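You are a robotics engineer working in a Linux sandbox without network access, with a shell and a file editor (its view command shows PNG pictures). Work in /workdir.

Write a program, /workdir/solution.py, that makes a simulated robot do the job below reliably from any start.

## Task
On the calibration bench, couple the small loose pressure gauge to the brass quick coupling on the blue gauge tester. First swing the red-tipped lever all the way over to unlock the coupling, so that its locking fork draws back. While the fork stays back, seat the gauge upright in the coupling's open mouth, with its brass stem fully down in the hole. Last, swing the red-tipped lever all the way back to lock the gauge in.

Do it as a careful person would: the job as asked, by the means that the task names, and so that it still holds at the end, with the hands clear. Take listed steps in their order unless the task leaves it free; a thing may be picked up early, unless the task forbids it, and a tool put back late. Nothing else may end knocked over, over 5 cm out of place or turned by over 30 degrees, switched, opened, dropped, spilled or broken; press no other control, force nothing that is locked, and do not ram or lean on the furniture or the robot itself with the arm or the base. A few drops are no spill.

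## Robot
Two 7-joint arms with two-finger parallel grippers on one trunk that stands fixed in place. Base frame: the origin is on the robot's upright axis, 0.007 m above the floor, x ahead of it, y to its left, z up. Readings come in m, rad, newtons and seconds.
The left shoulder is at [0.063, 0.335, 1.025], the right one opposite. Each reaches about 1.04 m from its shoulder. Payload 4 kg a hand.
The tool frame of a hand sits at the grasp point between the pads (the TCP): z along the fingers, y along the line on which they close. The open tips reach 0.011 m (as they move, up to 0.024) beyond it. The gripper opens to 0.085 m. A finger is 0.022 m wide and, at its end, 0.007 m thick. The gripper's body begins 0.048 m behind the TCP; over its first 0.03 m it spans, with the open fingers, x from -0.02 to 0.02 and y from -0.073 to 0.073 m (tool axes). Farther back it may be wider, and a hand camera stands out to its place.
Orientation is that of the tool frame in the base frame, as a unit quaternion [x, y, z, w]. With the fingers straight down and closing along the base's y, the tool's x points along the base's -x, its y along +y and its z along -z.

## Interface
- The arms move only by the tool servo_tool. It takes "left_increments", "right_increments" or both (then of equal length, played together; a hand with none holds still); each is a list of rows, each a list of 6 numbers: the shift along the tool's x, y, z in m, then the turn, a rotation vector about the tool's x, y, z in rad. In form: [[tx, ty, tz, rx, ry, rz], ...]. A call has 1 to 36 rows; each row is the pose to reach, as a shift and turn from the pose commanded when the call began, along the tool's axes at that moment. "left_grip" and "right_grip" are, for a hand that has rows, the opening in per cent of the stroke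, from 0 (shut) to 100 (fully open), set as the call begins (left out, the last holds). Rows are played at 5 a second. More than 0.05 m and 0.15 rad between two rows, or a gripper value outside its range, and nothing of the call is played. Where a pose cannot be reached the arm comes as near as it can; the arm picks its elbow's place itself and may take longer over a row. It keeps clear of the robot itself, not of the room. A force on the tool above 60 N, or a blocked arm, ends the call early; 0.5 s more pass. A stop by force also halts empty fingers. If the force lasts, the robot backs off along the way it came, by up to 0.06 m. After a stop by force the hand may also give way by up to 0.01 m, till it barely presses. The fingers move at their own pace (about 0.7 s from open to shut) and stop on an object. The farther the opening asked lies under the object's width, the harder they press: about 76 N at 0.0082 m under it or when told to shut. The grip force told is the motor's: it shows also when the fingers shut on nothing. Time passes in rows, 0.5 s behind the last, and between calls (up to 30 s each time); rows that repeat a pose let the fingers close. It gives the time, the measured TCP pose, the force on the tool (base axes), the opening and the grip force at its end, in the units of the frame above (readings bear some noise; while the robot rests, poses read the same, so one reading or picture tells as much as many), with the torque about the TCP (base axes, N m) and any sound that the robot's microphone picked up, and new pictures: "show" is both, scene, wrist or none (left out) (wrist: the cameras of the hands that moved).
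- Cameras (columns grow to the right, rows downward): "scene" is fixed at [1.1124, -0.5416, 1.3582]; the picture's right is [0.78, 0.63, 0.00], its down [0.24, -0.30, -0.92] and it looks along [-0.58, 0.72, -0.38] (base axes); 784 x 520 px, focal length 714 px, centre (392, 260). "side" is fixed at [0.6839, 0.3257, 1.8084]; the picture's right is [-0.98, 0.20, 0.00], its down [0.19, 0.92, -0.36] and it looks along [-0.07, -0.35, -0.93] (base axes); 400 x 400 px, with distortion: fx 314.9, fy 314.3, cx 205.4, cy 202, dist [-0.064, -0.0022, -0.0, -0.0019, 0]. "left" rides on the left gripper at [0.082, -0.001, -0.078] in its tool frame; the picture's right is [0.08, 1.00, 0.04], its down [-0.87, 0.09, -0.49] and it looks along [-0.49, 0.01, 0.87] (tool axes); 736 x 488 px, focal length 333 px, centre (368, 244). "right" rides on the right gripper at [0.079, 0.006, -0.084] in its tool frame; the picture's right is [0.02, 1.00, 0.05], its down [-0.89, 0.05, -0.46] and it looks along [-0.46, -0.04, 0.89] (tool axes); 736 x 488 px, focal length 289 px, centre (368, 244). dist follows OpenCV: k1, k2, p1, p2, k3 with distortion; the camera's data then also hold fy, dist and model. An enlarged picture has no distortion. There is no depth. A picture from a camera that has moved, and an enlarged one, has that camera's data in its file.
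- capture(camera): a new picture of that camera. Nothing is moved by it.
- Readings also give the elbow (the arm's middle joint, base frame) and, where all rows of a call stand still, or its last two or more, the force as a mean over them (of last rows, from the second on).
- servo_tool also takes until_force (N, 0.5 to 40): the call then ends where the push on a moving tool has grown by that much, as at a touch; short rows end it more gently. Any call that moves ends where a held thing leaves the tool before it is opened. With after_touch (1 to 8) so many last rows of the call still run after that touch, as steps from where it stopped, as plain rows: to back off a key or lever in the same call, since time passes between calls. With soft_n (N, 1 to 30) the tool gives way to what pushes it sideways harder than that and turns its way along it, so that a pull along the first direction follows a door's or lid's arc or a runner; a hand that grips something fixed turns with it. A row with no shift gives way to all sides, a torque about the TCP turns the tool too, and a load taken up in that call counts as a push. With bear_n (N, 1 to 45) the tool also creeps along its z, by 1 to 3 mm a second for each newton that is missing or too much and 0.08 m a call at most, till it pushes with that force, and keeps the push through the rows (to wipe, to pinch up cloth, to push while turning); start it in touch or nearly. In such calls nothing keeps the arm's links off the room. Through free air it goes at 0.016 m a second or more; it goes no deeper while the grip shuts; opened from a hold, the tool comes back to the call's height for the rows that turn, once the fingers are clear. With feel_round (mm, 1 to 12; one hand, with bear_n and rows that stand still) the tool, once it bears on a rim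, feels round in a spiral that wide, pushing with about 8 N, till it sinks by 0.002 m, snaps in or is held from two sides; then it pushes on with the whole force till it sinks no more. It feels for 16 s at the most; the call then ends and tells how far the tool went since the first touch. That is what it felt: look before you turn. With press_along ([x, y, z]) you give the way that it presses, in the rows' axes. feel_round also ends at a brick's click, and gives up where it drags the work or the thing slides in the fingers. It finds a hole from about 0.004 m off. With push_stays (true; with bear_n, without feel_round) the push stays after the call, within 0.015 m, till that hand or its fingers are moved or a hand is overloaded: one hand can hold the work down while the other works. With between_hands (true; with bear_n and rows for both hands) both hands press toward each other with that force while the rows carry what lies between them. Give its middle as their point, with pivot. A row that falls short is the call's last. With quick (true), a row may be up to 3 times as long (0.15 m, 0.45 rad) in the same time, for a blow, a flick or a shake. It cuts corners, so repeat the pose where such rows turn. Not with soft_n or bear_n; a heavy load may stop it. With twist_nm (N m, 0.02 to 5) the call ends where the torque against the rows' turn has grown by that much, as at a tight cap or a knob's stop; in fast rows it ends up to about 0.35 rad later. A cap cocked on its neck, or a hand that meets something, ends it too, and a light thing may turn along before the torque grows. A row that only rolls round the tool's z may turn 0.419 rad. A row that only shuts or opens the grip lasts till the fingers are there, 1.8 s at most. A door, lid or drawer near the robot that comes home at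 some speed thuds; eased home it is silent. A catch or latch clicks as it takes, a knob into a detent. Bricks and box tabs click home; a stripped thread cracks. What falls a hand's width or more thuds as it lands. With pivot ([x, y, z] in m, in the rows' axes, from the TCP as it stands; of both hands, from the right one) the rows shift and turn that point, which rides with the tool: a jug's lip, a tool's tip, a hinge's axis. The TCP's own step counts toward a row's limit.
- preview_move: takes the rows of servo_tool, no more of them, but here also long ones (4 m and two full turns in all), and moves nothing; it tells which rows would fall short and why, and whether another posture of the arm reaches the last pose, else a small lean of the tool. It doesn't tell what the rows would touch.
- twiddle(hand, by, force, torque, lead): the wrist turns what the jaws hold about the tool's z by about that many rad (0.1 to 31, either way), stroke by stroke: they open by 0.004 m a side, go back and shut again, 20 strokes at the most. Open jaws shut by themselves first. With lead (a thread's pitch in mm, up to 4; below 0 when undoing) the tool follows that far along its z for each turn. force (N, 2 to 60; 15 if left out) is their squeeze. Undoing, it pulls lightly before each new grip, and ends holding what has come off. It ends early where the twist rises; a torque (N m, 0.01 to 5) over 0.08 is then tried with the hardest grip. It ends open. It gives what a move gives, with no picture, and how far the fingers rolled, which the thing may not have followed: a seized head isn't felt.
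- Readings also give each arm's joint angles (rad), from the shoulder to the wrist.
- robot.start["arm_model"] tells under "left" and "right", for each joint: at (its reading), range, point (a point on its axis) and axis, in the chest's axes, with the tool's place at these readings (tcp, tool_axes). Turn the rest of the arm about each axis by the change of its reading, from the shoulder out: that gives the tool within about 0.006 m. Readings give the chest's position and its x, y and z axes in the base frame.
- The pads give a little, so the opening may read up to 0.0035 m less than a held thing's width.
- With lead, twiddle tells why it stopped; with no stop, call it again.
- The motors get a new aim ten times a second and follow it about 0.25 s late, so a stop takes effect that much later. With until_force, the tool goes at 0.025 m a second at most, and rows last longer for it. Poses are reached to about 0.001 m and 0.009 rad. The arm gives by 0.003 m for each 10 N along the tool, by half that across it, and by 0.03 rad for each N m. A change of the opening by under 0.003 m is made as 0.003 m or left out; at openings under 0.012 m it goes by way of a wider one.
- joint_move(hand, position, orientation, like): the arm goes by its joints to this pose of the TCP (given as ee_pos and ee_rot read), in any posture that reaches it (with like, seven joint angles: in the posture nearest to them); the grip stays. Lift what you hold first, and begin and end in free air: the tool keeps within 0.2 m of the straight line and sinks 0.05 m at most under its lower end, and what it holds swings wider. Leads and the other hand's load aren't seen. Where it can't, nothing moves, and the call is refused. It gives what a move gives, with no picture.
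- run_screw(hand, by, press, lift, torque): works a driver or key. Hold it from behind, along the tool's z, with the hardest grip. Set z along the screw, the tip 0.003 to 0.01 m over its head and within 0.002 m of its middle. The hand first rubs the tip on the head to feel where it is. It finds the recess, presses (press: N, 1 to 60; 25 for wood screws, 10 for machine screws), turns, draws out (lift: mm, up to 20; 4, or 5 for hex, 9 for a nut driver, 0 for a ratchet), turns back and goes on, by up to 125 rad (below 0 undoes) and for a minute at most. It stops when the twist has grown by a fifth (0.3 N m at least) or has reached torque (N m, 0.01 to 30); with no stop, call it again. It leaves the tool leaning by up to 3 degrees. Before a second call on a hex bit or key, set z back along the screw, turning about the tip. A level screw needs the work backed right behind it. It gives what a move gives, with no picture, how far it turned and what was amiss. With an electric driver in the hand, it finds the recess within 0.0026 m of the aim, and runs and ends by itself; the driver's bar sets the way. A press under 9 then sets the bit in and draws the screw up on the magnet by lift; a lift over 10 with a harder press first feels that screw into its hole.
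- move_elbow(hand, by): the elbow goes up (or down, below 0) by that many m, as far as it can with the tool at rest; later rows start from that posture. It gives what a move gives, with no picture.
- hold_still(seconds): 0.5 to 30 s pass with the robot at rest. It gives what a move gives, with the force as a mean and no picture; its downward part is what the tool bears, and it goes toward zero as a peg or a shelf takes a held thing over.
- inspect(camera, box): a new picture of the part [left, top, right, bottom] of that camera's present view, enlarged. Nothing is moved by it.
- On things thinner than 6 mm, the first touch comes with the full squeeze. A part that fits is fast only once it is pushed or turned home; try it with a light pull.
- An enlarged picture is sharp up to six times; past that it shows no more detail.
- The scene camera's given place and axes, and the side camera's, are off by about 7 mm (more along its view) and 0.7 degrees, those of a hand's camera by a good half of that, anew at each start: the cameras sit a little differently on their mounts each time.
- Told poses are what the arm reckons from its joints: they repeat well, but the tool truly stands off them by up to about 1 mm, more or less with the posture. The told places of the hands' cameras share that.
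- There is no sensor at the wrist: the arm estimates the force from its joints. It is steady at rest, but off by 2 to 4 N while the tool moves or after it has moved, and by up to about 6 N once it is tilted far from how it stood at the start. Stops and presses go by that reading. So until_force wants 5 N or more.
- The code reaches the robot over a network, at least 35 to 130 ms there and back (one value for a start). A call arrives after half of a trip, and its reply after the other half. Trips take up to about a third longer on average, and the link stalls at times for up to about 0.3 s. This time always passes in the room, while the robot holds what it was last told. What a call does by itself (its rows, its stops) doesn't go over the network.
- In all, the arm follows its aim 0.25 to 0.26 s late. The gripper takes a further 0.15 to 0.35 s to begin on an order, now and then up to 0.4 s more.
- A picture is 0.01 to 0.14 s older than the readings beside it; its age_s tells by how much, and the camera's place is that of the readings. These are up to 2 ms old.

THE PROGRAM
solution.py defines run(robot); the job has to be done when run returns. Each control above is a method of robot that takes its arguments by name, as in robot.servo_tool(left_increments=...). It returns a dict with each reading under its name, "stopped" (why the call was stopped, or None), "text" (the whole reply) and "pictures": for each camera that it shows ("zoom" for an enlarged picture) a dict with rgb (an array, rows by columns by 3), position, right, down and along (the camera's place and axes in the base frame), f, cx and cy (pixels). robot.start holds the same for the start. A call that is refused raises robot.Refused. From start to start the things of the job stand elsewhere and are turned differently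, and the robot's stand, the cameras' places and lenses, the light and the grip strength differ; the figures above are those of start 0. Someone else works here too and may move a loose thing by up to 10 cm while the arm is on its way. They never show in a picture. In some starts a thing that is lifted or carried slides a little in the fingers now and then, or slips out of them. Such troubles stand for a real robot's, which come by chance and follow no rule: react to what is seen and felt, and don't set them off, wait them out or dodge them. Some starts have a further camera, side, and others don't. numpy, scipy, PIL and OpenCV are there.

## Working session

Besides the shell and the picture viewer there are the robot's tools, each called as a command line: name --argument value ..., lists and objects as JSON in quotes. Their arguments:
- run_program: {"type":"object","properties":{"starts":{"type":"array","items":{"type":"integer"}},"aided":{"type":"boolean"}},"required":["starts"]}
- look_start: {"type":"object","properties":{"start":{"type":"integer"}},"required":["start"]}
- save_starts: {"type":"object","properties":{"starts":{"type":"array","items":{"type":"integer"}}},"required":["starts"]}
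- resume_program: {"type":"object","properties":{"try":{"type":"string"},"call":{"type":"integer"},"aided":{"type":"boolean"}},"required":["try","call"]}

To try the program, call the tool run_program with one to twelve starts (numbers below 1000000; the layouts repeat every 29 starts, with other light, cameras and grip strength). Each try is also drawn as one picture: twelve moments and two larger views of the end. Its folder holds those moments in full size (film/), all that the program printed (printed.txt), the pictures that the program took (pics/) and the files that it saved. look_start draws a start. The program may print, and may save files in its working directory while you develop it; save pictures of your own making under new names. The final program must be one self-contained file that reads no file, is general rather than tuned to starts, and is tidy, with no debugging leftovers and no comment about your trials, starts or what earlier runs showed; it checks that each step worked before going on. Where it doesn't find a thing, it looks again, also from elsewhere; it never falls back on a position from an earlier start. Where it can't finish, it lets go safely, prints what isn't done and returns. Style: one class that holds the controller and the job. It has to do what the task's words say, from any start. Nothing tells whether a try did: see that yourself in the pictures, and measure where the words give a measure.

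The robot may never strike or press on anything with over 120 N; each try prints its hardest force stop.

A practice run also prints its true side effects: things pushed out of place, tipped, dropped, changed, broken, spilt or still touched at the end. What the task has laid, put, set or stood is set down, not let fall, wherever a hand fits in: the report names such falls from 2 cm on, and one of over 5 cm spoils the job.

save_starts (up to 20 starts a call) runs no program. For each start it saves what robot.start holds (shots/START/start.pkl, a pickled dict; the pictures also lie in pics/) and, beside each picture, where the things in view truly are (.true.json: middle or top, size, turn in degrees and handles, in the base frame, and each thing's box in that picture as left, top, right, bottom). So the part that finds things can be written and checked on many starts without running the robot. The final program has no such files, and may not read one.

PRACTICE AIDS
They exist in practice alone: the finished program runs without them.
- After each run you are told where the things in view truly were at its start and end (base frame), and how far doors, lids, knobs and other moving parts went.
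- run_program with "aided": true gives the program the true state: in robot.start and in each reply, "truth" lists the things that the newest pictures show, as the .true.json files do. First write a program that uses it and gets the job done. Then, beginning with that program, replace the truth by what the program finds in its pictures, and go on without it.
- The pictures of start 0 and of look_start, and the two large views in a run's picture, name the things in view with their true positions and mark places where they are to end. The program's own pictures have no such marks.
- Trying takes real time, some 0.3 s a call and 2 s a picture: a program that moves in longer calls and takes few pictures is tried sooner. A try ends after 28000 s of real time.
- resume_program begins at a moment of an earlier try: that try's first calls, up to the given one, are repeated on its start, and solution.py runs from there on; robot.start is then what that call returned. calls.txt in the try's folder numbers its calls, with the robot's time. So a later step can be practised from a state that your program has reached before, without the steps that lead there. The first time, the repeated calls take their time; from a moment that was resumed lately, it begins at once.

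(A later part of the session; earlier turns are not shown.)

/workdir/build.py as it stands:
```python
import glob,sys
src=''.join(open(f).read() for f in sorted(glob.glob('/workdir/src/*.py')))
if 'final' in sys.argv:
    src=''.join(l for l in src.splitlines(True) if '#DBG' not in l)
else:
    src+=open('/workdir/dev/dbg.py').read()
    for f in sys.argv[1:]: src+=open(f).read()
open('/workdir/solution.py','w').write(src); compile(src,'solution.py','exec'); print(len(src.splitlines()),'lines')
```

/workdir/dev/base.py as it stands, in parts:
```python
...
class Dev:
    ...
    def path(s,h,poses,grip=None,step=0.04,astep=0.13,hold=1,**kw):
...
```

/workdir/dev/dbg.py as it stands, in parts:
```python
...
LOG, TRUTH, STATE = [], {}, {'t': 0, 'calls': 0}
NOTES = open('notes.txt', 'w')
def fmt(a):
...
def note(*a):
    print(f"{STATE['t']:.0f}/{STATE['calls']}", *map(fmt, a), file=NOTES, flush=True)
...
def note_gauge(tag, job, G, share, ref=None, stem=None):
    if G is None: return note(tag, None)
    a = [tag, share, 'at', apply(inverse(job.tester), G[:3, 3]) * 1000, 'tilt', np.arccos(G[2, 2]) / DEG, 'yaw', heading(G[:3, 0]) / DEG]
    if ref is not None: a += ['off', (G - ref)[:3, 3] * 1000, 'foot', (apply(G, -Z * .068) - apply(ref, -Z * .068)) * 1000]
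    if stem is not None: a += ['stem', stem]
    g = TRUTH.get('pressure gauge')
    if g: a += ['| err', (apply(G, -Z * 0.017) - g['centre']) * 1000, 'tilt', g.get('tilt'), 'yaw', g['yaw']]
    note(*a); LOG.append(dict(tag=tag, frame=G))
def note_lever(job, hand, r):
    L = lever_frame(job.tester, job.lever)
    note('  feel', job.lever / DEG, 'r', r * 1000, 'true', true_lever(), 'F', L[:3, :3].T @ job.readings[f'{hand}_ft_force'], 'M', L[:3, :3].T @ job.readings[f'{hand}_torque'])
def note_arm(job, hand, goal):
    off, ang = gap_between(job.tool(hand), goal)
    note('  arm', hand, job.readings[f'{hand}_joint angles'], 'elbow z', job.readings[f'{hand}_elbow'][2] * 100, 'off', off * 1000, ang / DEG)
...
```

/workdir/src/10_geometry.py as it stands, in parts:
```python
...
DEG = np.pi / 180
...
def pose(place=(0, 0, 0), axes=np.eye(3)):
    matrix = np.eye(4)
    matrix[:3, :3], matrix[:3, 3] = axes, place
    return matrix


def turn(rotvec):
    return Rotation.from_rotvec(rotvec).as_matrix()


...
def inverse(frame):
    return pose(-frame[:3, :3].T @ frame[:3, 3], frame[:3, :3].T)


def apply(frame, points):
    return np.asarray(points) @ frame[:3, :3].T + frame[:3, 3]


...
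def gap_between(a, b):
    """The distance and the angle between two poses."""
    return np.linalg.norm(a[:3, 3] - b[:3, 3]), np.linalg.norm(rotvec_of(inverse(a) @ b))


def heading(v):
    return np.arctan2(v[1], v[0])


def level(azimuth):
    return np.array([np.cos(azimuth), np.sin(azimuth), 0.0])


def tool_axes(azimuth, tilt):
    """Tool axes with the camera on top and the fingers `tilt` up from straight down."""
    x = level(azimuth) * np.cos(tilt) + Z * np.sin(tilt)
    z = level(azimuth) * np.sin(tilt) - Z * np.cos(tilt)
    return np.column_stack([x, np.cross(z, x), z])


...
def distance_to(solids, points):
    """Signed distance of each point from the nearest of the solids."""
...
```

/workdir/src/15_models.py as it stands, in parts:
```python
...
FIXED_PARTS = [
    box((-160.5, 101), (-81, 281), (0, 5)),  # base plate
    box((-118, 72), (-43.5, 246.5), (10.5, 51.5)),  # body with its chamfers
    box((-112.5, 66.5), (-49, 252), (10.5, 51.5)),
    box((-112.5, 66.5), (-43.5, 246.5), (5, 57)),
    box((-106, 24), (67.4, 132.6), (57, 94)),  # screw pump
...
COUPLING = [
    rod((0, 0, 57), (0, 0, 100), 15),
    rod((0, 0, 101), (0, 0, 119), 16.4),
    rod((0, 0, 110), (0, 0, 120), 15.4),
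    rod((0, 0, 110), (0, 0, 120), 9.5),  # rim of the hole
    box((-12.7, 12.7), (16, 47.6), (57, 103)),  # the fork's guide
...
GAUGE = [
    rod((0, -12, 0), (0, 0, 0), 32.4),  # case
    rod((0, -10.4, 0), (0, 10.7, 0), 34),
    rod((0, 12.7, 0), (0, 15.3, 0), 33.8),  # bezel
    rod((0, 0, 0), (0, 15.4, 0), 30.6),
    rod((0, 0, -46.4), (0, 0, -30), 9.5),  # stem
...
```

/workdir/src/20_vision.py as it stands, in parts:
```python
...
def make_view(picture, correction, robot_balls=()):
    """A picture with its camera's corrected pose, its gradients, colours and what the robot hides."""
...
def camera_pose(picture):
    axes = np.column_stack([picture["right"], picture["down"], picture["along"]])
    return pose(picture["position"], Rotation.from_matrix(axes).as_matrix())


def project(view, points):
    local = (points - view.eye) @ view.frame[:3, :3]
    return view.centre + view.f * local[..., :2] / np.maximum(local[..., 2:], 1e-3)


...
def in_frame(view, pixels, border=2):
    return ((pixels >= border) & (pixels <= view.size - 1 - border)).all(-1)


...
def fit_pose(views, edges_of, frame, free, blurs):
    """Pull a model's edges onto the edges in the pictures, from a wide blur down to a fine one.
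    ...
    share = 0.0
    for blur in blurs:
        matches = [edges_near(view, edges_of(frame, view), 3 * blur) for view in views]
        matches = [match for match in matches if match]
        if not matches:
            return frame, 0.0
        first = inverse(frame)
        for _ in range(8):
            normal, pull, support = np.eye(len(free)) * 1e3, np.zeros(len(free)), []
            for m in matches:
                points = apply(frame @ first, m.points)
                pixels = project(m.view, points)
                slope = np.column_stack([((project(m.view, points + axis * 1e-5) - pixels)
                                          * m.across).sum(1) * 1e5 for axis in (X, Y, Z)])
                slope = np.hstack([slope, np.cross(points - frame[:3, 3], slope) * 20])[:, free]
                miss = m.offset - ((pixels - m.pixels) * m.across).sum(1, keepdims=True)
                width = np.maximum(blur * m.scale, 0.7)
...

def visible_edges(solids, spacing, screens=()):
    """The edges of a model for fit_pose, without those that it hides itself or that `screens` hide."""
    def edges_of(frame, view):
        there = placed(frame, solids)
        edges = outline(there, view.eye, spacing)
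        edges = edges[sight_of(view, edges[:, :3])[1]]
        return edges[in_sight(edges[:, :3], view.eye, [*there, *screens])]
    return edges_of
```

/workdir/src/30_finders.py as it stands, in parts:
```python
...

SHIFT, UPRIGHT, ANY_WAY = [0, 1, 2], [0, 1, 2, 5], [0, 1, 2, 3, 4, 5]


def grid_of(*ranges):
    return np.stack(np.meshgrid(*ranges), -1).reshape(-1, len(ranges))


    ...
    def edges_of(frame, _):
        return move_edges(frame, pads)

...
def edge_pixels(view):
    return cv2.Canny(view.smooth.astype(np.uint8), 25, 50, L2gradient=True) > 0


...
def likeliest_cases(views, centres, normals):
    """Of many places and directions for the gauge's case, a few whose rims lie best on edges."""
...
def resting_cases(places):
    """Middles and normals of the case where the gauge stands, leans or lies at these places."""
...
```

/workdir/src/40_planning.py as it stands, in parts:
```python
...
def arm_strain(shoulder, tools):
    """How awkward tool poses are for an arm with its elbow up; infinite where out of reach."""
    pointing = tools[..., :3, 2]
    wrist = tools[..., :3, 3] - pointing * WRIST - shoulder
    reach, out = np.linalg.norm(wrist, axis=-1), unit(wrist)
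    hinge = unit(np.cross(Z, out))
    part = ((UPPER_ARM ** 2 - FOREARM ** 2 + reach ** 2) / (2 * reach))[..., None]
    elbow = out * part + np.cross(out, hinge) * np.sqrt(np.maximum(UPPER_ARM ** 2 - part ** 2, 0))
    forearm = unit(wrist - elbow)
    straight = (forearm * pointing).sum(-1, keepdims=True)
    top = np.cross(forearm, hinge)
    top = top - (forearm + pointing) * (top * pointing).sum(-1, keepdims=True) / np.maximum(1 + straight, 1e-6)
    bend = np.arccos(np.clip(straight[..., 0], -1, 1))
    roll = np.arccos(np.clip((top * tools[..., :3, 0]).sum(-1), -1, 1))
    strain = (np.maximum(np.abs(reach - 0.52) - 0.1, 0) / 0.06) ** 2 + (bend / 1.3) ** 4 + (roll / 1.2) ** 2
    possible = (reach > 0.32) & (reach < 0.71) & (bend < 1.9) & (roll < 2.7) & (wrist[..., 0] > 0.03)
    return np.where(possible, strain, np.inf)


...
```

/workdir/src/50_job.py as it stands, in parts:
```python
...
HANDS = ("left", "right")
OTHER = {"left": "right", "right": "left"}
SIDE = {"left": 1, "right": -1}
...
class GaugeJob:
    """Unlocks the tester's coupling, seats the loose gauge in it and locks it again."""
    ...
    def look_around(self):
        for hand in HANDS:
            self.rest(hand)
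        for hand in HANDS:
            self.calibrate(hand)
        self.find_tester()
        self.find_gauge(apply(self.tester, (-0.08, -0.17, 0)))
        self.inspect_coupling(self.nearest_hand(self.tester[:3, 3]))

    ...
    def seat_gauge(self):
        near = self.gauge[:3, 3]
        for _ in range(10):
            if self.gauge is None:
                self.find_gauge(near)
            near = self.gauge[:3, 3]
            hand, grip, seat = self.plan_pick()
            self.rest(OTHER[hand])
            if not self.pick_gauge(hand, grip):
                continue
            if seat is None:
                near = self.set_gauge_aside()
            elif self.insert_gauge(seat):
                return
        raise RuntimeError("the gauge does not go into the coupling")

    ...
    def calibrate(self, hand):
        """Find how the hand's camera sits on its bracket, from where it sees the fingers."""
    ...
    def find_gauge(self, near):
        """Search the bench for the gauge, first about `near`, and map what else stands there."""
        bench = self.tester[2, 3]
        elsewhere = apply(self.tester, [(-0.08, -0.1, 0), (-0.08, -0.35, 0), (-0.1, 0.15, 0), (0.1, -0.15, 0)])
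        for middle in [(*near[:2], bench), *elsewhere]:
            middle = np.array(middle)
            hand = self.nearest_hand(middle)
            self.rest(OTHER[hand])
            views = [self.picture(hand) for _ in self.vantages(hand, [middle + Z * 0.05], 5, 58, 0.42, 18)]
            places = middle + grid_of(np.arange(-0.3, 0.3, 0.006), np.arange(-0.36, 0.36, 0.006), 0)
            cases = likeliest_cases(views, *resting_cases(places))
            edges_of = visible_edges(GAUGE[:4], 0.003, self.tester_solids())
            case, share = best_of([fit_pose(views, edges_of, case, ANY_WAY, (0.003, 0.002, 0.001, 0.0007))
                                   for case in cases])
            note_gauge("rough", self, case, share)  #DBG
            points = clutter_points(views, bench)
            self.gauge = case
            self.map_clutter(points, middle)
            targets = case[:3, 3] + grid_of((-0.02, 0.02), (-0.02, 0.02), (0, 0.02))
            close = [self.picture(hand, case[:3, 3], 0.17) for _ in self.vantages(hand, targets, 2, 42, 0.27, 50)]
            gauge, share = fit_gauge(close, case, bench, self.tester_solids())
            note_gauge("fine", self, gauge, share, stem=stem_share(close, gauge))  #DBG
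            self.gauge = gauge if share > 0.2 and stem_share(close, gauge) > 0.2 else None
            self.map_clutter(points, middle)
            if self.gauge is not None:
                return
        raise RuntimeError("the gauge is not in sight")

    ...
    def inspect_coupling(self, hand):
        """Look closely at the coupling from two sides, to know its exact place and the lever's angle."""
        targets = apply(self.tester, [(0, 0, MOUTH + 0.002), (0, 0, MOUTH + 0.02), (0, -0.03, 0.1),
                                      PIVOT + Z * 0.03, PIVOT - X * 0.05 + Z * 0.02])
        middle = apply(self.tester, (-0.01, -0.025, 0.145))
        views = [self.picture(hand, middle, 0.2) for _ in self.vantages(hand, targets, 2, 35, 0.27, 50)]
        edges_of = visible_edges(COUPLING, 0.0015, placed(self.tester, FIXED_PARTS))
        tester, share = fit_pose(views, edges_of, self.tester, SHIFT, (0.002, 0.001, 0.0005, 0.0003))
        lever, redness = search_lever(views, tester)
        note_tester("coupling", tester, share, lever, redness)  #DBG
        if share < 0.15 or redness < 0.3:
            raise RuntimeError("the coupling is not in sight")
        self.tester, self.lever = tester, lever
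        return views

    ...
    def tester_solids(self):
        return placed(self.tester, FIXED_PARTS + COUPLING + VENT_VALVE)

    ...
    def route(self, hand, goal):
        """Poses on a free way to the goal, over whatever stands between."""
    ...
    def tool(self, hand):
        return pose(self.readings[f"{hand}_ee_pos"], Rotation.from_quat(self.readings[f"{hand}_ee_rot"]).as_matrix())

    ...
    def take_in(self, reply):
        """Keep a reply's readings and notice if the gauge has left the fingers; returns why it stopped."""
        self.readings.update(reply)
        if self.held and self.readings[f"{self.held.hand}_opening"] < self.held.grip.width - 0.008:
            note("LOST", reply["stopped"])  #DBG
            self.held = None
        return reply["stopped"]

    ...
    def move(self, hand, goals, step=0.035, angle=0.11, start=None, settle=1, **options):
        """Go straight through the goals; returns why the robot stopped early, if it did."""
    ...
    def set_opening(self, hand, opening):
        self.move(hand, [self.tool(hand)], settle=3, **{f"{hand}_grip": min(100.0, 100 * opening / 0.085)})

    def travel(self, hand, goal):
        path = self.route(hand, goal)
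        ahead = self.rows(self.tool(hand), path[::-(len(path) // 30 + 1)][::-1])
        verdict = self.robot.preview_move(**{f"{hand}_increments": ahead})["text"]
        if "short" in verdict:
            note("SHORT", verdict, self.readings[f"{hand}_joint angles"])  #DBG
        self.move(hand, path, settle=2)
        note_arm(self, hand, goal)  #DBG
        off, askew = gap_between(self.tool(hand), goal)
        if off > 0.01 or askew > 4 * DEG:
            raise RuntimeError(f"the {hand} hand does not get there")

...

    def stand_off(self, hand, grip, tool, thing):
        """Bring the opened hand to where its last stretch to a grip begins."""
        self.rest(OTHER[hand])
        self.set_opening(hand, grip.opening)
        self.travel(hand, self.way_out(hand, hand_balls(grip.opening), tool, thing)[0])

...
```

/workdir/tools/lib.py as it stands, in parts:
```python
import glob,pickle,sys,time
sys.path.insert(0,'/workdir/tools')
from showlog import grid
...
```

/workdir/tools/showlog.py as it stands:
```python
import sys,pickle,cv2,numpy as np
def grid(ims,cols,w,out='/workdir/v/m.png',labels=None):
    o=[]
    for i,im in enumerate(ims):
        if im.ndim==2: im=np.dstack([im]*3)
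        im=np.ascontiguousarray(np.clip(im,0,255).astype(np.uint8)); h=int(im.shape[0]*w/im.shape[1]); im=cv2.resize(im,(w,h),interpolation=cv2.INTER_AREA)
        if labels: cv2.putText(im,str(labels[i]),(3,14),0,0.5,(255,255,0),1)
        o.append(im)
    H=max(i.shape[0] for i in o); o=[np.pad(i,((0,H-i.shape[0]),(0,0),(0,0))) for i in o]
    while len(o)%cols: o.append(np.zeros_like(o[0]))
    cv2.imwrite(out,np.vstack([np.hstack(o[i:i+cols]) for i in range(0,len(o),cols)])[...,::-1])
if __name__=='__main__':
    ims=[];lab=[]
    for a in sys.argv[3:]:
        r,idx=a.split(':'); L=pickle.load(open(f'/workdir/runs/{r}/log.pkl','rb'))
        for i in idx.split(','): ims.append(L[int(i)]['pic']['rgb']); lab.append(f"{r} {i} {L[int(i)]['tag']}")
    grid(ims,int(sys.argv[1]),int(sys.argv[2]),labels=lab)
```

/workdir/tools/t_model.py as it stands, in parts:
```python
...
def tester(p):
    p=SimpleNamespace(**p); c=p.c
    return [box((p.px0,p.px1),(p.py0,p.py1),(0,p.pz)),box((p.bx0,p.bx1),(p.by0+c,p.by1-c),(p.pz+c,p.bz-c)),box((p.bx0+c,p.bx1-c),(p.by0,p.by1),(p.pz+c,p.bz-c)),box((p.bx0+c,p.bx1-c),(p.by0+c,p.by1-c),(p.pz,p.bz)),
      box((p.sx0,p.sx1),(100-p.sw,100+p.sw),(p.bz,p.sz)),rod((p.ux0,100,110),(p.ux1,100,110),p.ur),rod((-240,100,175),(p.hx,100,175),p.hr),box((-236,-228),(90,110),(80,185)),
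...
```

```bash
cd /workdir && wc -l src/* && cat > tools/lib2.py <<'E'
import glob,pickle,sys,time,os
sys.path.insert(0,'/workdir/tools')
from showlog import grid
for _f in sorted(glob.glob('/workdir/src/*.py')): exec(compile(open(_f).read(),_f,'exec'))
exec(open('/workdir/dev/dbg.py').read().replace("open('notes.txt', 'w')","sys.stdout"))
np.set_printoptions(precision=4,suppress=True,linewidth=170)
def load(r):
    L=pickle.load(open(glob.glob(f'/workdir/runs/{r}*/log.pkl')[0] if not os.path.exists(f'/workdir/runs/{r}') else f'/workdir/runs/{r}/log.pkl','rb'))
    for e in L:
        if e['tag']=='pic': e['pic']['rgb']=cv2.imdecode(e['pic']['rgb'],1)
    return L
def pics(L,a=0,b=9999): return [e for e in L if e['tag']=='pic' and a<=e['call']<=b]
def view_of(e): return make_view(e['pic'],e['K'],e['balls'])
def draw(view,pts,col=(255,0,255),im=None,k=1):
    if im is None: im=cv2.resize(np.clip(view.rgb,0,255).astype(np.uint8),None,fx=k,fy=k,interpolation=cv2.INTER_CUBIC)
    uv=project(view,pts[:,:3]); uv=uv[in_frame(view,uv)]
    for u,v in (uv+0.5)*k-0.5: cv2.circle(im,(int(u*16),int(v*16)),14,col,-1,cv2.LINE_AA,4)
    return im
def tg(e):
    g=e['truth']['pressure gauge']; return pose(np.array(g['centre'])+Z*0.017,turn(Z*(g['yaw']+180)*DEG))
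def fake_job(L,e):
    d=pickle.load(open('/workdir/shots/0/start.pkl','rb')); j=GaugeJob(SimpleNamespace(start=d,Refused=KeyError))
    j.readings.update(e['readings']); j.tester,j.gauge,j.lever,j.held=e['tester'],e['gauge'],e['lever'],e['held']
    if L[-1]['clutter'] is not None: j.clutter=cKDTree(L[-1]['clutter'])
    return j
E
cat > tools/show.py <<'E'
from lib2 import *
ims=[];lab=[]
for a in sys.argv[3:]:
    r,idx=a.split(':'); L=load(r)
    for part in idx.split(','):
        lo,hi=(part.split('-')*2)[:2]
        for e in pics(L,int(lo),int(hi)): ims.append(e['pic']['rgb']); lab.append(f"{r} {e['call']} {e['cam']}")
grid(ims,int(sys.argv[1]),int(sys.argv[2]),labels=lab)
E
python3 tools/show.py 3 600 011:13-28
```

```text
  154 src/10_geometry.py
  113 src/15_models.py
  158 src/20_vision.py
  188 src/30_finders.py
   73 src/40_planning.py
  548 src/50_job.py
 1234 total
```

View /workdir/v/m.png

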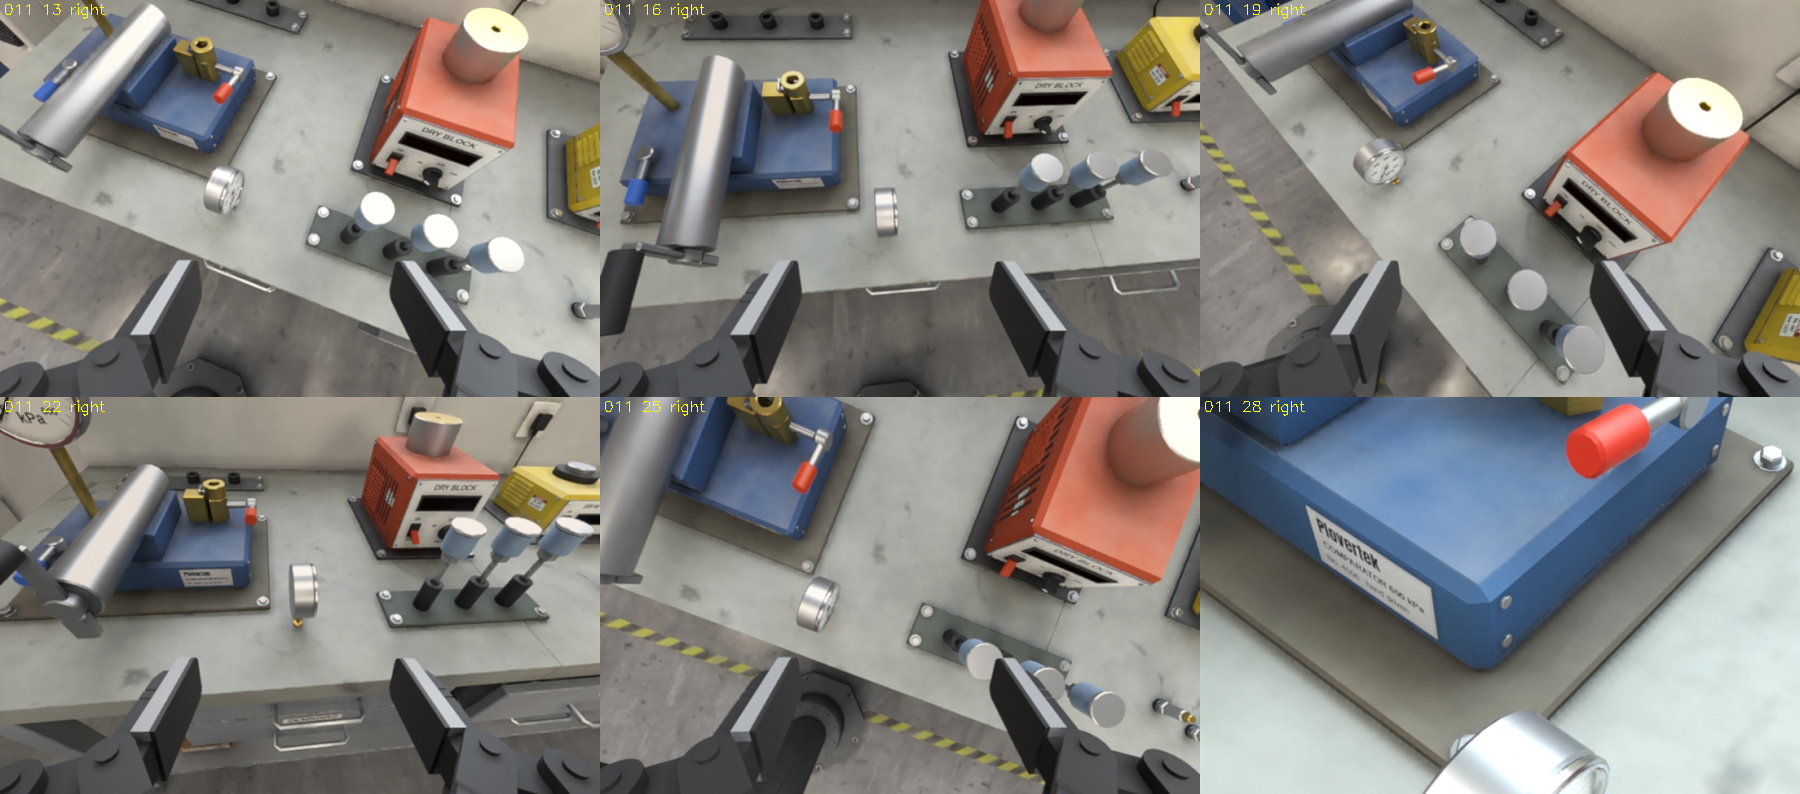

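```bash
cd /workdir/tools && cat > t1.py <<'E'
from lib2 import *
L=load('011'); E=pics(L,13,25); V=[view_of(e) for e in E]; G=tg(E[-1]); T=E[0]['tester']
middle=apply(T,(-0.08,-0.17,0)); places = middle + grid_of(np.arange(-0.3, 0.3, 0.006), np.arange(-0.36, 0.36, 0.006), 0)
for c in likeliest_cases(V,*resting_cases(places))+[G]:
    F,sh=fit_pose(V,visible_edges(GAUGE[:4],0.003),c,ANY_WAY,(0.003,0.002,0.001,0.0007)); print(((c[:3,3]-G[:3,3])*1000).round(),round(sh,2),((F[:3,3]-G[:3,3])*1000).round(),round(abs(F[:3,1]@G[:3,1]),3))
ims=[]
for v in V:
    im=v.rgb.copy(); im[edge_pixels(v)]=(255,0,0); u,w=project(v,G[:3,3]).astype(int); ims.append(cv2.resize(im[w-60:w+60,u-60:u+60],None,fx=4,fy=4,interpolation=0))
for v in V:
    im=draw(v,visible_edges(GAUGE[:4],0.003)(G,v),k=4); u,w=project(v,G[:3,3]).astype(int)*4; ims.append(im[w-240:w+240,u-240:u+240])
grid(ims,5,380)
E
python3 t1.py
```

```text
[-0. -1.  1.] 0.18 [ 3. -0. -4.] 1.0
[  -0. -343.  -33.] 0.11 [   0. -345.  -36.] 0.549
[ 270. -217.    1.] 0.16 [ 268. -218.   -2.] 0.999
[ 324. -223.    1.] 0.15 [ 323. -226.  -12.] 0.963
[102.  77. -33.] 0.1 [106.  79. -46.] 0.992
[ 186. -217.    1.] 0.16 [ 178. -214.   -4.] 0.882
[0. 0. 0.] 0.14 [-8.  2.  7.] 0.999
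```

View /workdir/v/m.png

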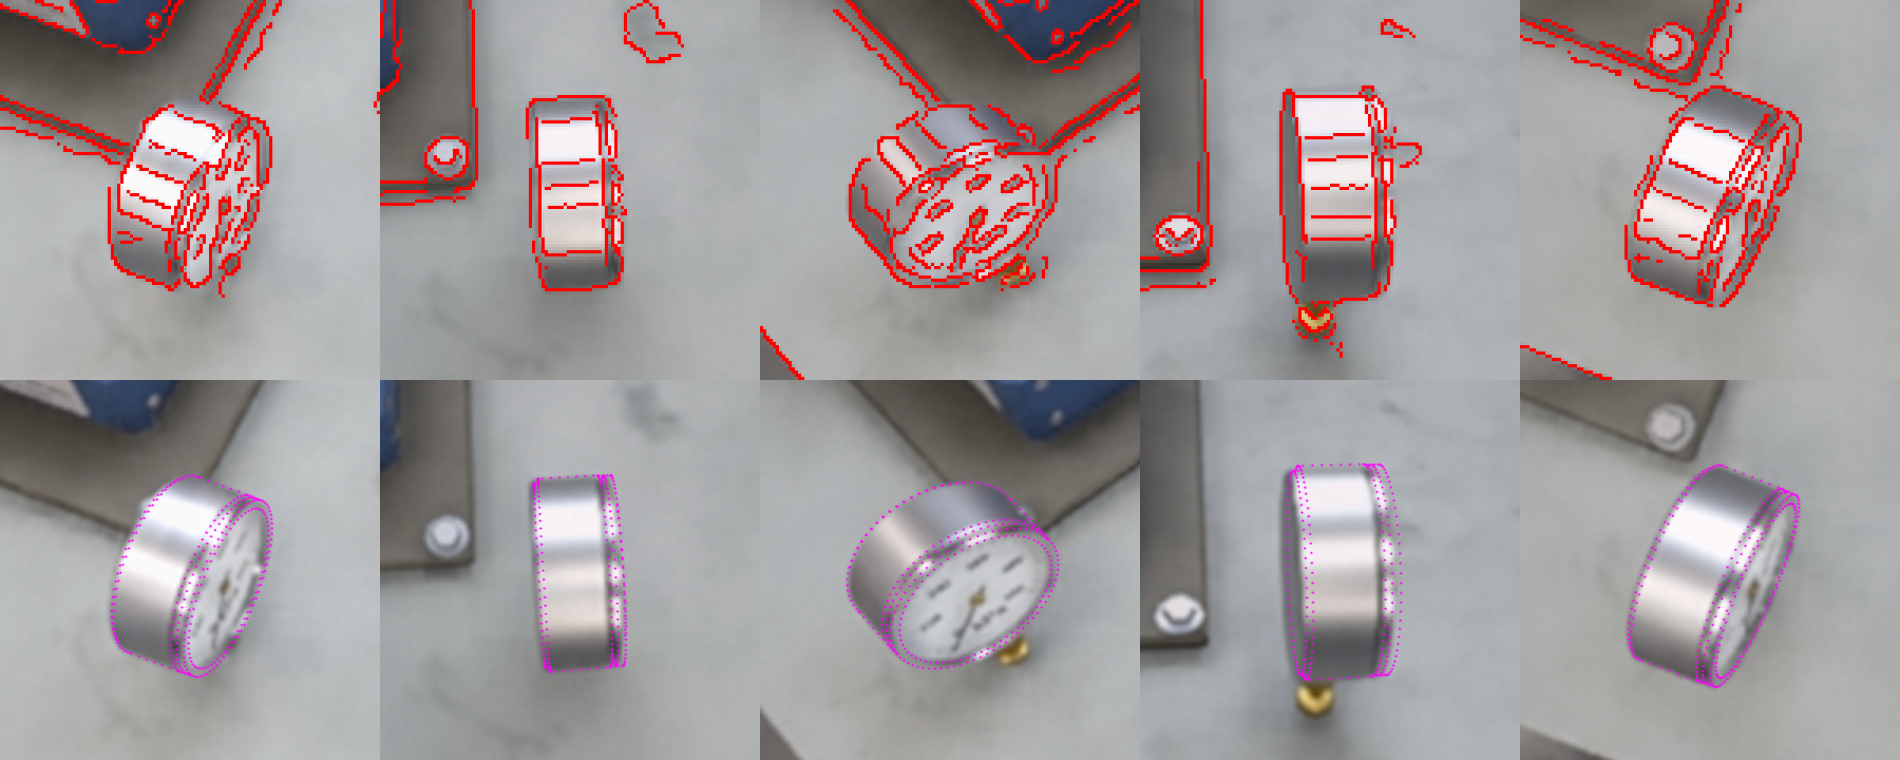

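```bash
cd /workdir && cat > tools/ed.py <<'E'
def sub(f,a,b,n=1):
    p='/workdir/src/'+f; s=open(p).read()
    assert s.count(a)>=1, ('missing',a)
    assert n!=1 or s.count(a)==1, ('multiple',a)
    open(p,'w').write(s.replace(a,b))
def between(f,a,b,new):
    p='/workdir/src/'+f; s=open(p).read(); i=s.index(a); j=s.index(b,i+1) if b else len(s)
    open(p,'w').write(s[:i]+new+s[j:])
G,M,V,F,P,J='10_geometry.py','15_models.py','20_vision.py','30_finders.py','40_planning.py','50_job.py'
E
cd tools && python3 - <<'E'
from ed import *
sub(V,"np.eye(len(free)) * 1e3","np.eye(len(free)) * 2 / blur ** 2")
E
python3 t1.py; cat >> t1.py <<'E'
for v in V:
    F,sh=fit_pose([v],visible_edges(FIXED_PARTS+COUPLING,0.008),T,[0,1],(0.004,0.002,0.001)); print(round(sh,2),(F-T)[:3,3]*1000)
for e in E: print(e['pic']['age_s'], gap_between(pose(e['readings']['right_ee_pos'],Rotation.from_quat(e['readings']['right_ee_rot']).as_matrix()),camera_pose(e['pic'])), (inverse(pose(e['readings']['right_ee_pos'],Rotation.from_quat(e['readings']['right_ee_rot']).as_matrix()))@camera_pose(e['pic']))[:3,3])
E
python3 t1.py | tail -10
```

```text
[-0. -1.  1.] 0.29 [-0. -1.  1.] 0.999
[  -0. -343.  -33.] 0.11 [  -2. -340.  -35.] 0.534
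[ 270. -217.    1.] 0.16 [ 268. -219.   -1.] 0.999
[ 324. -223.    1.] 0.15 [ 321. -225.  -10.] 0.963
[102.  77. -33.] 0.1 [107.  78. -46.] 0.994
[ 186. -217.    1.] 0.14 [ 181. -216.    3.] 0.872
[0. 0. 0.] 0.32 [ 0.  2. -2.] 0.999
0.4 [0.3204 2.0538 0.    ]
0.42 [0.5945 2.9563 0.    ]
0.37 [0.5284 1.2135 0.    ]
0.36 [0.0178 4.2743 0.    ]
0.41 [0.5458 1.5036 0.    ]
0.05 (np.float64(0.11457560822443824), np.float64(1.5848721114819402)) [ 0.0787 -0.0039 -0.0831]
0.025 (np.float64(0.11464745963169008), np.float64(1.5853981841203684)) [ 0.0785 -0.0035 -0.0834]
0.04 (np.float64(0.11475526131729191), np.float64(1.5843421340859443)) [ 0.0788 -0.0036 -0.0833]
0.024 (np.float64(0.11461670907856339), np.float64(1.5847033606418126)) [ 0.0785 -0.0038 -0.0834]
0.039 (np.float64(0.11457250979183448), np.float64(1.5844502807488476)) [ 0.0786 -0.0036 -0.0833]
```

```bash
cd /workdir/tools && python3 - <<'E'
from ed import *
sub(V,'''def visible_edges(''','''def aligned(views, edges_of, frame):
    """The views, each shifted so that it shows the model exactly where `frame` says."""
    shifted_views = []
    for view in views:
        seen, _ = fit_pose([view], edges_of, frame, SHIFT, (0.0015, 0.0008, 0.0005, 0.0003))
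        points = edges_of(frame, view)[:, :3]
        miss = project(view, apply(seen @ inverse(frame), points)) - project(view, points)
        centre = view.centre + miss.sum(0) / max(len(miss), 1)
        shifted_views.append(SimpleNamespace(**{**vars(view), "centre": centre}))
    return shifted_views


def visible_edges(''')
sub(F,'''SHIFT, UPRIGHT, ANY_WAY = [0, 1, 2], [0, 1, 2, 5], [0, 1, 2, 3, 4, 5]


''','')
sub(V,'''pictures

def balanced''','''pictures

SHIFT, UPRIGHT, ANY_WAY = [0, 1, 2], [0, 1, 2, 5], [0, 1, 2, 3, 4, 5]


def balanced''')
sub(P,'''    strain = (np.maximum(np.abs(reach - 0.52) - 0.1, 0) / 0.06) ** 2 + (bend / 1.3) ** 4 + (roll / 1.2) ** 2
    possible = (reach > 0.32) & (reach < 0.71) & (bend < 1.9) & (roll < 2.7) & (wrist[..., 0] > 0.03)
''','''    spread = np.hypot(wrist[..., 0], wrist[..., 1])
    strain = ((np.maximum(np.abs(reach - 0.52) - 0.1, 0) / 0.06) ** 2 + (np.maximum(0.3 - spread, 0) / 0.1) ** 2
              + (bend / 1.3) ** 4 + (roll / 1.2) ** 2)
    possible = (reach > 0.32) & (reach < 0.71) & (spread > 0.17) & (wrist[..., 0] > 0.05) & (bend < 1.9) & (roll < 2.7)
''')
sub(J,"5, 58, 0.42, 18)","5, 58, 0.42, 14)")
sub(J,'''            cases = likeliest_cases(views, *resting_cases(places))
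''','''            places = places[distance_to(self.tester_solids(), places + Z * 0.03) > 0.005]
            cases = likeliest_cases(views, *resting_cases(places))
''')
sub(J,'''        tester, share = fit_pose(views, edges_of, self.tester, SHIFT, (0.002, 0.001, 0.0005, 0.0003))
''','''        tester, share = fit_pose(views, edges_of, self.tester, SHIFT, (0.003, 0.002, 0.001))
        views = aligned(views, edges_of, tester)
''')
between(J,"    def travel(","    def stand_off(",'''    def is_wound_up(self, hand):
        """Whether the arm has drifted far from its plain posture with the elbow up."""
        joints = np.abs(self.readings[f"{hand}_joint angles"])
        return joints[2] > 0.9 or joints[4] > 2.0

    def can_follow(self, hand, path):
        rows = self.rows(self.tool(hand), path[::-(len(path) // 30 + 1)][::-1])
        verdict = self.robot.preview_move(**{f"{hand}_increments": rows})["text"]
        if "short" in verdict: note("SHORT", verdict, self.readings[f"{hand}_joint angles"])  #DBG
        return "short" not in verdict

    def travel(self, hand, goal):
        """Go to a pose in free air; an empty hand first unwinds its arm, if it has to."""
        path = self.route(hand, goal)
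        if not self.can_follow(hand, path):
            self.rest(hand, unwind=True)
            path = self.route(hand, goal)
        self.move(hand, path, settle=2)
        note_arm(self, hand, goal)  #DBG
        off, askew = gap_between(self.tool(hand), goal)
        if off > 0.01 or askew > 4 * DEG:
            raise RuntimeError(f"the {hand} hand does not get there")

    def rest_pose(self, hand, azimuth):
        return pose(self.shoulder[hand] + level(azimuth) * 0.47 + Z * 0.3, tool_axes(azimuth, 50 * DEG))

    def swing_arm(self, hand, azimuth):
        """Go by the joints to the high resting pose, elbow up, that points this way."""
        goal = self.rest_pose(hand, azimuth)
        self.take_in(self.robot.joint_move(
            hand=hand, position=goal[:3, 3].tolist(), orientation=Rotation.from_matrix(goal[:3, :3]).as_quat().tolist(),
            like=[float(-SIDE[hand] * azimuth), -0.17, 0, 1.47, 0, 0.97, 0]))
        note_arm(self, hand, goal)  #DBG

    def rest(self, hand, unwind=False):
        """Bring the hand up and out of the other's way."""
        azimuth = 0.5 * heading(self.tester[:3, 3]) + SIDE[hand] * 12 * DEG
        goal = self.rest_pose(hand, azimuth)
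        if gap_between(self.tool(hand), goal)[0] > 0.02:
            self.move(hand, self.route(hand, goal))
        if unwind or self.is_wound_up(hand):
            self.swing_arm(hand, azimuth)

''')
sub(J,'''        for hand in HANDS:
            self.rest(hand)
        for hand in HANDS:
            self.calibrate(hand)''','''        for hand in HANDS:
            self.swing_arm(hand, 0.0)
        for hand in HANDS:
            self.calibrate(hand)''')
sub(J,'''        self.rest(OTHER[hand])
        self.set_opening(hand, grip.opening)
''','''        self.rest(OTHER[hand])
        if self.is_wound_up(hand):
            self.rest(hand)
        self.set_opening(hand, grip.opening)
''')
sub(J,'''            self.rest(OTHER[hand])
            if not self.pick''','''            if not self.pick''')
E
cd .. && python3 build.py
```

```text
1326 lines
```

run_program --starts '[10]' --aided true

```text
start 10: the program ran to its end; ended at 334 s after 158 calls; force stops 0; side effects: none; picture: runs/012_start10/film.png
truly, at the start (base frame, m): gauge comparator port lock middle [0.816, -0.02, 0.95], turned to 80.0 degrees (shut 0.0, open 80.0); pressure gauge middle [0.657, -0.069, 0.91], turned -4.0 degrees; gauge comparator test port top [0.853, 0.034, 0.959], turned -94.0 degrees; gauge comparator screw pump middle [0.606, 0.153, 1.001], turned to -0.0 degrees (shut 0.0, open 3600.0); temperature probe middle [0.659, -0.262, 0.937], turned -94.0 degrees; temperature probe middle [0.653, -0.332, 0.937], turned -94.0 degrees; temperature probe middle [0.648, -0.402, 0.937], turned -94.0 degrees; dry block calibrator power switch middle [0.779, -0.3, 0.909], turned to -0.0 degrees (shut 0.0, open 56.0)
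truly, at the end (base frame, m): gauge comparator port lock middle [0.816, -0.02, 0.95], turned to 79.8 degrees (shut 0.0, open 80.0); pressure gauge middle [0.853, 0.033, 1.01], turned -24.0 degrees; gauge comparator test port top [0.853, 0.034, 0.959], turned -94.0 degrees; temperature probe middle [0.648, -0.402, 0.937], turned -94.0 degrees; temperature probe middle [0.653, -0.332, 0.937], turned -94.0 degrees; temperature probe middle [0.659, -0.262, 0.937], turned -94.0 degrees; gauge comparator screw pump middle [0.606, 0.153, 1.001], turned to -0.0 degrees (shut 0.0, open 3600.0)
truly, parts that move: gauge comparator port lock turns from 0 (shut) to 80 (open) degrees: 80 at the start, -0 to 80 on the way, 79.8 at the end; gauge comparator screw pump turns from 0 (shut) to 3600 (open) degrees: -0 at the start, -0 to -0 on the way, -0 at the end; dry block calibrator power switch turns from 0 (shut) to 56 (open) degrees: -0 at the start, -0 to -0 on the way, -0 at the end; dry block calibrator heat knob turns from 0 (shut) to 120 (open) degrees: 0 at the start, 0 to 0 on the way, 0 at the end; gauge comparator locking fork slides from 0 (shut) to 18 (open) mm: 18 at the start, 0 to 18 on the way, 18 at the end; gauge comparator vent valve turns from 0 (shut) to 90 (open) degrees: 0 at the start, 0 to 0 on the way, 0 at the end; calibration bench gauges drawer slides from 0 (shut) to 326 (open) mm: 0 at the start, 0 to 0 on the way, 0 at the end; calibration bench sensors drawer slides from 0 (shut) to 326 (open) mm: 0 at the start, 0 to 0 on the way, 0 at the end
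```

```bash
cd /workdir && cat runs/012_start10/notes.txt
```

```text
0/0 STEP finding the tester and the gauge
8/1   arm left [0.0 -0.2 0.0 1.5 -0.0 1.0 0.0] elbow z 144.0 off 0.268 0.189
16/2   arm right [-0.0 -0.2 -0.0 1.5 -0.0 1.0 0.0] elbow z 144.0 off 0.627 0.259
16/4 calib left 0.88 [0.5 -0.8 -3.6] [0.3 -0.5 -0.0]
16/6 calib right 0.86 [-2.9 1.1 4.7] [-0.1 0.3 -0.1]
16/8 tester 0.441 [851.9 33.3 859.8] -4.5 err [-1.0 -0.8 0.8] 0.12
20/9 vantage right 16.4 58.0 0.42 cost 0.0216 0.0216
22/11   arm right [0.1 -0.0 -0.1 1.8 -0.1 0.6 0.1] elbow z 144.5 off 1.3 0.29
22/12 vantage right -19.6 58.0 0.42 cost 0.341 0.341
25/14   arm right [0.7 0.3 -0.2 1.5 0.8 1.1 -1.3] elbow z 143.2 off 0.331 0.297
25/15 vantage right 52.4 58.0 0.42 cost 0.351 0.351
29/17   arm right [-0.8 0.4 -0.7 1.5 -0.4 0.9 1.1] elbow z 142.0 off 1.3 0.149
29/18 vantage right -7.6 47.0 0.42 cost 0.792 1.1
33/20   arm right [-1.1 -0.6 -1.4 2.0 -0.4 0.3 -0.2] elbow z 137.1 off 0.841 0.105
33/21 vantage right 4.4 69.0 0.42 cost 1.2 1.2
36/23   arm right [-2.0 -0.4 -1.9 1.3 -0.5 1.1 0.2] elbow z 141.3 off 1.1 0.216
36/24 rough 0.26 at [-185.9 -119.2 65.6] tilt 16.1 yaw -8.4 | err [5.1 -2.4 -0.9] tilt 0 yaw -4.0
36/24 vantage right -12.1 47.0 0.27 cost 0.396 0.396
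49/26   arm right [-1.3 -0.6 -1.9 2.0 0.5 0.2 -1.3] elbow z 136.4 off 1.8 0.404
49/27 vantage right 71.9 47.0 0.338 cost 0.949 0.949
52/29   arm right [-2.9 -0.6 -2.2 1.7 1.8 -1.6 -1.1] elbow z 137.9 off 1.4 0.44
52/30 fine 0.416 at [-187.7 -115.1 66.6] tilt 12.3 yaw 175.7 stem 0.385 | err [-4.8 2.4 -0.2] tilt 0 yaw -4.0
52/30 vantage left 1.1 36.0 0.27 cost 0.106 0.106
58/32   arm left [0.4 0.6 -0.5 1.8 2.0 0.9 -2.2] elbow z 136.4 off 2.6 0.291
58/33 vantage left -58.9 47.0 0.27 cost 0.98 1.9
62/35   arm left [-0.1 0.6 -0.1 1.4 2.1 -0.7 -1.6] elbow z 136.7 off 0.746 0.165
62/36 coupling 0.576 [852.5 33.7 859.4] -4.5 err [-0.5 -0.3 0.4] 0.12 lever 80.0 0.977 true 80.0
62/36 STEP unlocking the coupling
62/36 stroke left 80.0 40.0 cost 6.3 (az -7 tilt 90 roll 15)
78/38   arm right [-0.2 -0.2 -0.0 1.5 -0.0 1.0 0.0] elbow z 144.0 off 0.34 0.217
93/40   arm left [-0.2 -0.2 0.0 1.5 0.0 1.0 0.0] elbow z 144.0 off 0.308 0.198
101/43   arm left [0.4 1.0 -0.5 1.5 2.6 1.2 -2.2] elbow z 124.5 off 2.1 0.263
106/45 hold 0.0176 74.2 [1.6 -1.0 0.6] [0.4 0.5 1.1]
110/46   feel 39.8 r 56.2 true 41.7 F [0.7 -0.7 3.2] M [0.3 0.0 -0.2]
111/47   feel 40.1 r 56.2 true 42.0 F [0.1 -2.2 3.3] M [0.9 -0.1 0.1]
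115/49 stroke left 40.1 0 cost 2.1 (az -4 tilt 90 roll 0)
120/52   arm left [0.4 1.0 -0.5 1.6 2.6 1.3 -2.5] elbow z 126.2 off 0.982 0.417
125/54 hold 0.0176 73.8 [1.0 -0.8 0.1] [0.1 0.7 0.0]
129/55   feel 0.366 r 56.1 true 2.5 F [0.1 4.2 0.8] M [-0.4 0.3 -0.8]
130/56   feel -0.115 r 56.1 true 2.1 F [-6.3 3.6 2.3] M [0.1 0.3 0.8]
130/57   feel -0.602 r 55.8 true 1.6 F [-7.9 3.5 1.9] M [0.4 0.5 0.8]
131/58   feel -1.1 r 55.8 true 1.2 F [-10.7 5.6 2.0] M [-0.0 0.6 -0.3]
132/59   feel -1.7 r 56.0 true 0.6 F [-15.4 7.3 3.0] M [0.2 0.9 0.4]
132/60   feel -2.2 r 56.0 true 0.1 F [-16.9 7.8 2.3] M [0.2 1.1 0.5]
133/61   feel -2.2 r 56.0 true -0 F [-23.0 10.9 3.2] M [-0.1 1.6 -0.2]
134/62   feel -2.5 r 56.0 true -0 F [-28.3 11.7 2.5] M [0.1 1.3 -0.0]
135/63   feel -2.5 r 56.0 true -0 F [-33.9 13.3 2.7] M [0.1 1.3 -0.3]
136/64   feel -2.6 r 56.0 true 0 F [0.7 2.9 0.0] M [-0.3 0.2 -0.5]
140/66 vantage left 1.1 36.0 0.27 cost 0.106 0.106
143/68   arm left [0.3 0.7 -0.6 1.8 2.0 0.9 -2.2] elbow z 136.0 off 0.342 0.22
143/69 vantage left -58.9 36.0 0.338 cost 0.864 1.9
147/71   arm left [-0.8 0.9 -1.1 1.6 2.6 -0.3 -1.7] elbow z 130.2 off 0.479 0.477
147/72 coupling 0.576 [852.4 33.8 859.1] -4.5 err [-0.6 -0.2 0.1] 0.12 lever 0 0.977 true 0
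147/72 STEP seating the gauge
147/72 pick left 0.024 0 cost 0.206 (az -4 tilt 48 roll 0) seat (az -24 tilt 60 roll -0)
161/74   arm left [-0.2 -0.2 0.0 1.5 -0.0 1.0 0.0] elbow z 144.0 off 0.325 0.258
168/77   arm left [0.5 0.7 -0.5 1.6 1.5 0.9 -1.8] elbow z 135.3 off 4.1 0.376
168/78 last look 0.663 at [-187.0 -117.4 67.3] tilt 12.3 yaw 175.7 off [1.0 -1.8 0.0] foot [1.0 -1.8 0.0] | err [-3.8 0.6 -0.2] tilt 0 yaw -4.0
174/80 hold 0.0239 73.9 [-1.1 -0.6 0.7] [0.2 0.0 0.3]
179/83   arm left [-0.0 0.9 -0.8 1.2 1.3 0.4 -0.8] elbow z 130.2 off 0.523 0.17
180/84 vantage right 23.7 36.0 0.27 cost 0.012 0.012
186/86   arm right [0.9 0.5 0.7 2.0 0.5 -0.6 -0.7] elbow z 138.2 off 1.8 0.392
186/87 vantage right 71.7 36.0 0.338 cost 2.1 2.1
189/89   arm right [-0.0 0.8 0.3 1.2 1.6 -1.3 -1.3] elbow z 132.0 off 1.1 0.191
189/90 coupling 0.417 [851.6 35.8 858.4] -4.5 err [-1.6 1.7 -0.6] 0.12 lever 0 0.977 true 0
189/90 held 0.4 at [0.4 -0.5 202.7] tilt 12.5 yaw 157.5 off [-0.4 1.5 -0.0] foot [13.0 -4.7 1.6] | err [-0.7 1.7 -0.5] tilt 12 yaw -24.0
191/91 vantage right 23.8 36.0 0.27 cost 0.0123 0.0123
194/93   arm right [0.8 0.5 0.6 2.0 0.5 -0.6 -0.6] elbow z 138.5 off 0.381 0.147
194/94 vantage right 71.8 36.0 0.338 cost 2.1 2.1
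197/96   arm right [-0.1 0.8 0.3 1.2 1.7 -1.2 -1.3] elbow z 132.0 off 0.659 0.462
197/97 coupling 0.414 [852.1 36.2 858.0] -4.5 err [-1.1 2.1 -1.0] 0.12 lever -1.0 0.977 true 0
197/97 held 0.403 at [0.3 0.5 201.5] tilt 0.208 yaw 155.5 off [0.8 0.8 -0.9] foot [0.7 0.6 -0.9] | err [-0.6 2.5 -0.5] tilt 0 yaw -24.0
203/99 STOP stopped in row 16 (left hand): the force on the tool changed by as muc [-0.5 -1.9 0.6]
203/99 pressed 0.199 [-0.5 -1.9 0.6]
207/101 vantage right 23.8 36.0 0.27 cost 0.0118 0.0118
210/103   arm right [0.8 0.5 0.6 2.0 0.4 -0.5 -0.6] elbow z 138.6 off 0.65 0.259
210/104 vantage right 71.8 36.0 0.338 cost 2.1 2.1
213/106   arm right [-0.1 0.8 0.3 1.2 1.7 -1.2 -1.3] elbow z 131.9 off 1.3 0.18
213/107 coupling 0.351 [852.2 36.2 858.0] -4.5 err [-1.0 2.1 -1.0] 0.12 lever 0 0.977 true 0
213/107 seated 0.397 at [0.5 -0.1 168.3] tilt 11.0 yaw 155.7 off [0.6 -0.2 0.3] foot [-11.3 5.0 1.6] | err [-3.3 4.3 -0.4] tilt 0 yaw -24.0
213/107 STEP locking the gauge in
213/107 stroke right 0 40.0 cost 3.7 (az 11 tilt 50 roll 0)
225/109   arm left [-0.3 -0.2 0.0 1.5 -0.0 1.0 0.0] elbow z 144.0 off 0.462 0.279
230/112   arm right [1.0 0.9 1.1 1.2 2.1 -0.6 -2.7] elbow z 128.6 off 0.556 0.402
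236/114 hold 0.0172 73.8 [1.4 -0.2 0.7] [0.6 -1.0 -0.1]
240/115   feel 39.0 r 57.1 true 40.2 F [3.0 -5.3 -1.0] M [1.1 -0.1 0.8]
241/116   feel 39.1 r 57.1 true 40.3 F [1.5 -4.1 0.4] M [-0.5 0.2 -0.3]
245/118 stroke left 39.1 59.6 cost 3.2 (az -4 tilt 59 roll 0)
259/122   arm left [0.5 0.7 -0.3 1.4 1.6 0.6 -1.8] elbow z 134.2 off 0.418 0.0925
265/124 hold 0.0181 73.9 [1.2 -4.2 1.2] [-0.5 -1.7 -0.3]
267/125   feel 59.3 r 55.7 true 60.4 F [2.1 -8.3 -4.7] M [-0.0 0.3 0.2]
268/126   feel 59.4 r 55.6 true 60.5 F [1.4 -7.2 -2.9] M [0.4 0.3 0.1]
273/128 stroke left 59.4 80.0 cost 3.7 (az -4 tilt 49 roll -0)
288/132   arm left [0.6 0.8 -0.0 1.1 0.7 0.6 -0.9] elbow z 132.3 off 0.733 0.345
293/134 hold 0.0181 73.8 [0.5 -4.5 0.4] [0.5 -1.6 0.1]
296/135   feel 77.6 r 55.3 true 80.0 F [2.7 -8.8 -3.9] M [1.1 0.5 -0.1]
296/136   feel 77.7 r 55.3 true 80.0 F [7.4 -7.8 -4.2] M [0.3 0.8 -0.1]
297/137   feel 77.8 r 55.4 true 80.0 F [8.1 -7.9 -5.0] M [1.1 -0.1 -0.3]
298/138   feel 77.9 r 55.3 true 80.0 F [9.6 -8.3 -6.6] M [0.8 -0.3 -0.1]
298/139   feel 77.9 r 55.3 true 80.0 F [11.4 -6.9 -6.0] M [0.5 -0.4 0.0]
299/140   feel 78.0 r 55.3 true 80.0 F [14.0 -7.6 -4.3] M [0.8 0.1 -0.5]
300/141   feel 78.0 r 55.4 true 80.0 F [16.3 -7.6 -6.1] M [0.7 -0.5 -0.1]
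301/142   feel 78.2 r 55.5 true 80.0 F [19.9 -7.4 -3.0] M [-0.7 -0.0 0.0]
301/143   feel 78.3 r 55.4 true 80.0 F [20.6 -9.1 -7.1] M [1.2 0.3 -0.2]
302/144   feel 78.4 r 55.4 true 80.0 F [23.2 -7.5 -4.3] M [-0.8 0.0 0.0]
303/145   feel 78.6 r 55.3 true 80.0 F [23.8 -7.3 -4.4] M [-0.4 -0.2 0.0]
304/146   feel 78.6 r 55.2 true 80.0 F [25.4 -8.1 -5.3] M [-0.4 0.1 -0.1]
304/147   feel 78.7 r 55.4 true 80.0 F [27.4 -9.1 -5.5] M [0.7 -0.8 0.1]
306/148   feel 78.6 r 55.5 true 79.8 F [1.6 -7.1 -1.4] M [1.0 0.3 -0.1]
311/150 vantage left 1.3 36.0 0.27 cost 0.107 0.107
313/152   arm left [1.5 0.9 1.3 1.8 0.8 -0.2 -1.6] elbow z 127.9 off 0.78 0.111
313/153 vantage left -58.7 36.0 0.338 cost 0.866 1.9
317/155   arm left [0.4 0.7 0.9 1.6 1.3 -1.4 -1.1] elbow z 133.4 off 0.8 0.225
317/156 coupling 0.499 [852.9 33.7 859.3] -4.5 err [-0.1 -0.3 0.3] 0.12 lever 80.0 0.977 true 79.8
317/156 seated 0.425 at [0.0 -0.1 168.1] tilt 16.8 yaw 155.5 off [0.8 -2.6 1.4] foot [-17.0 5.6 4.3] | err [-4.6 2.6 1.1] tilt 0 yaw -24.0
334/158   arm left [-0.2 -0.2 0.1 1.5 0.0 1.0 0.0] elbow z 144.0 off 0.256 0.257
```

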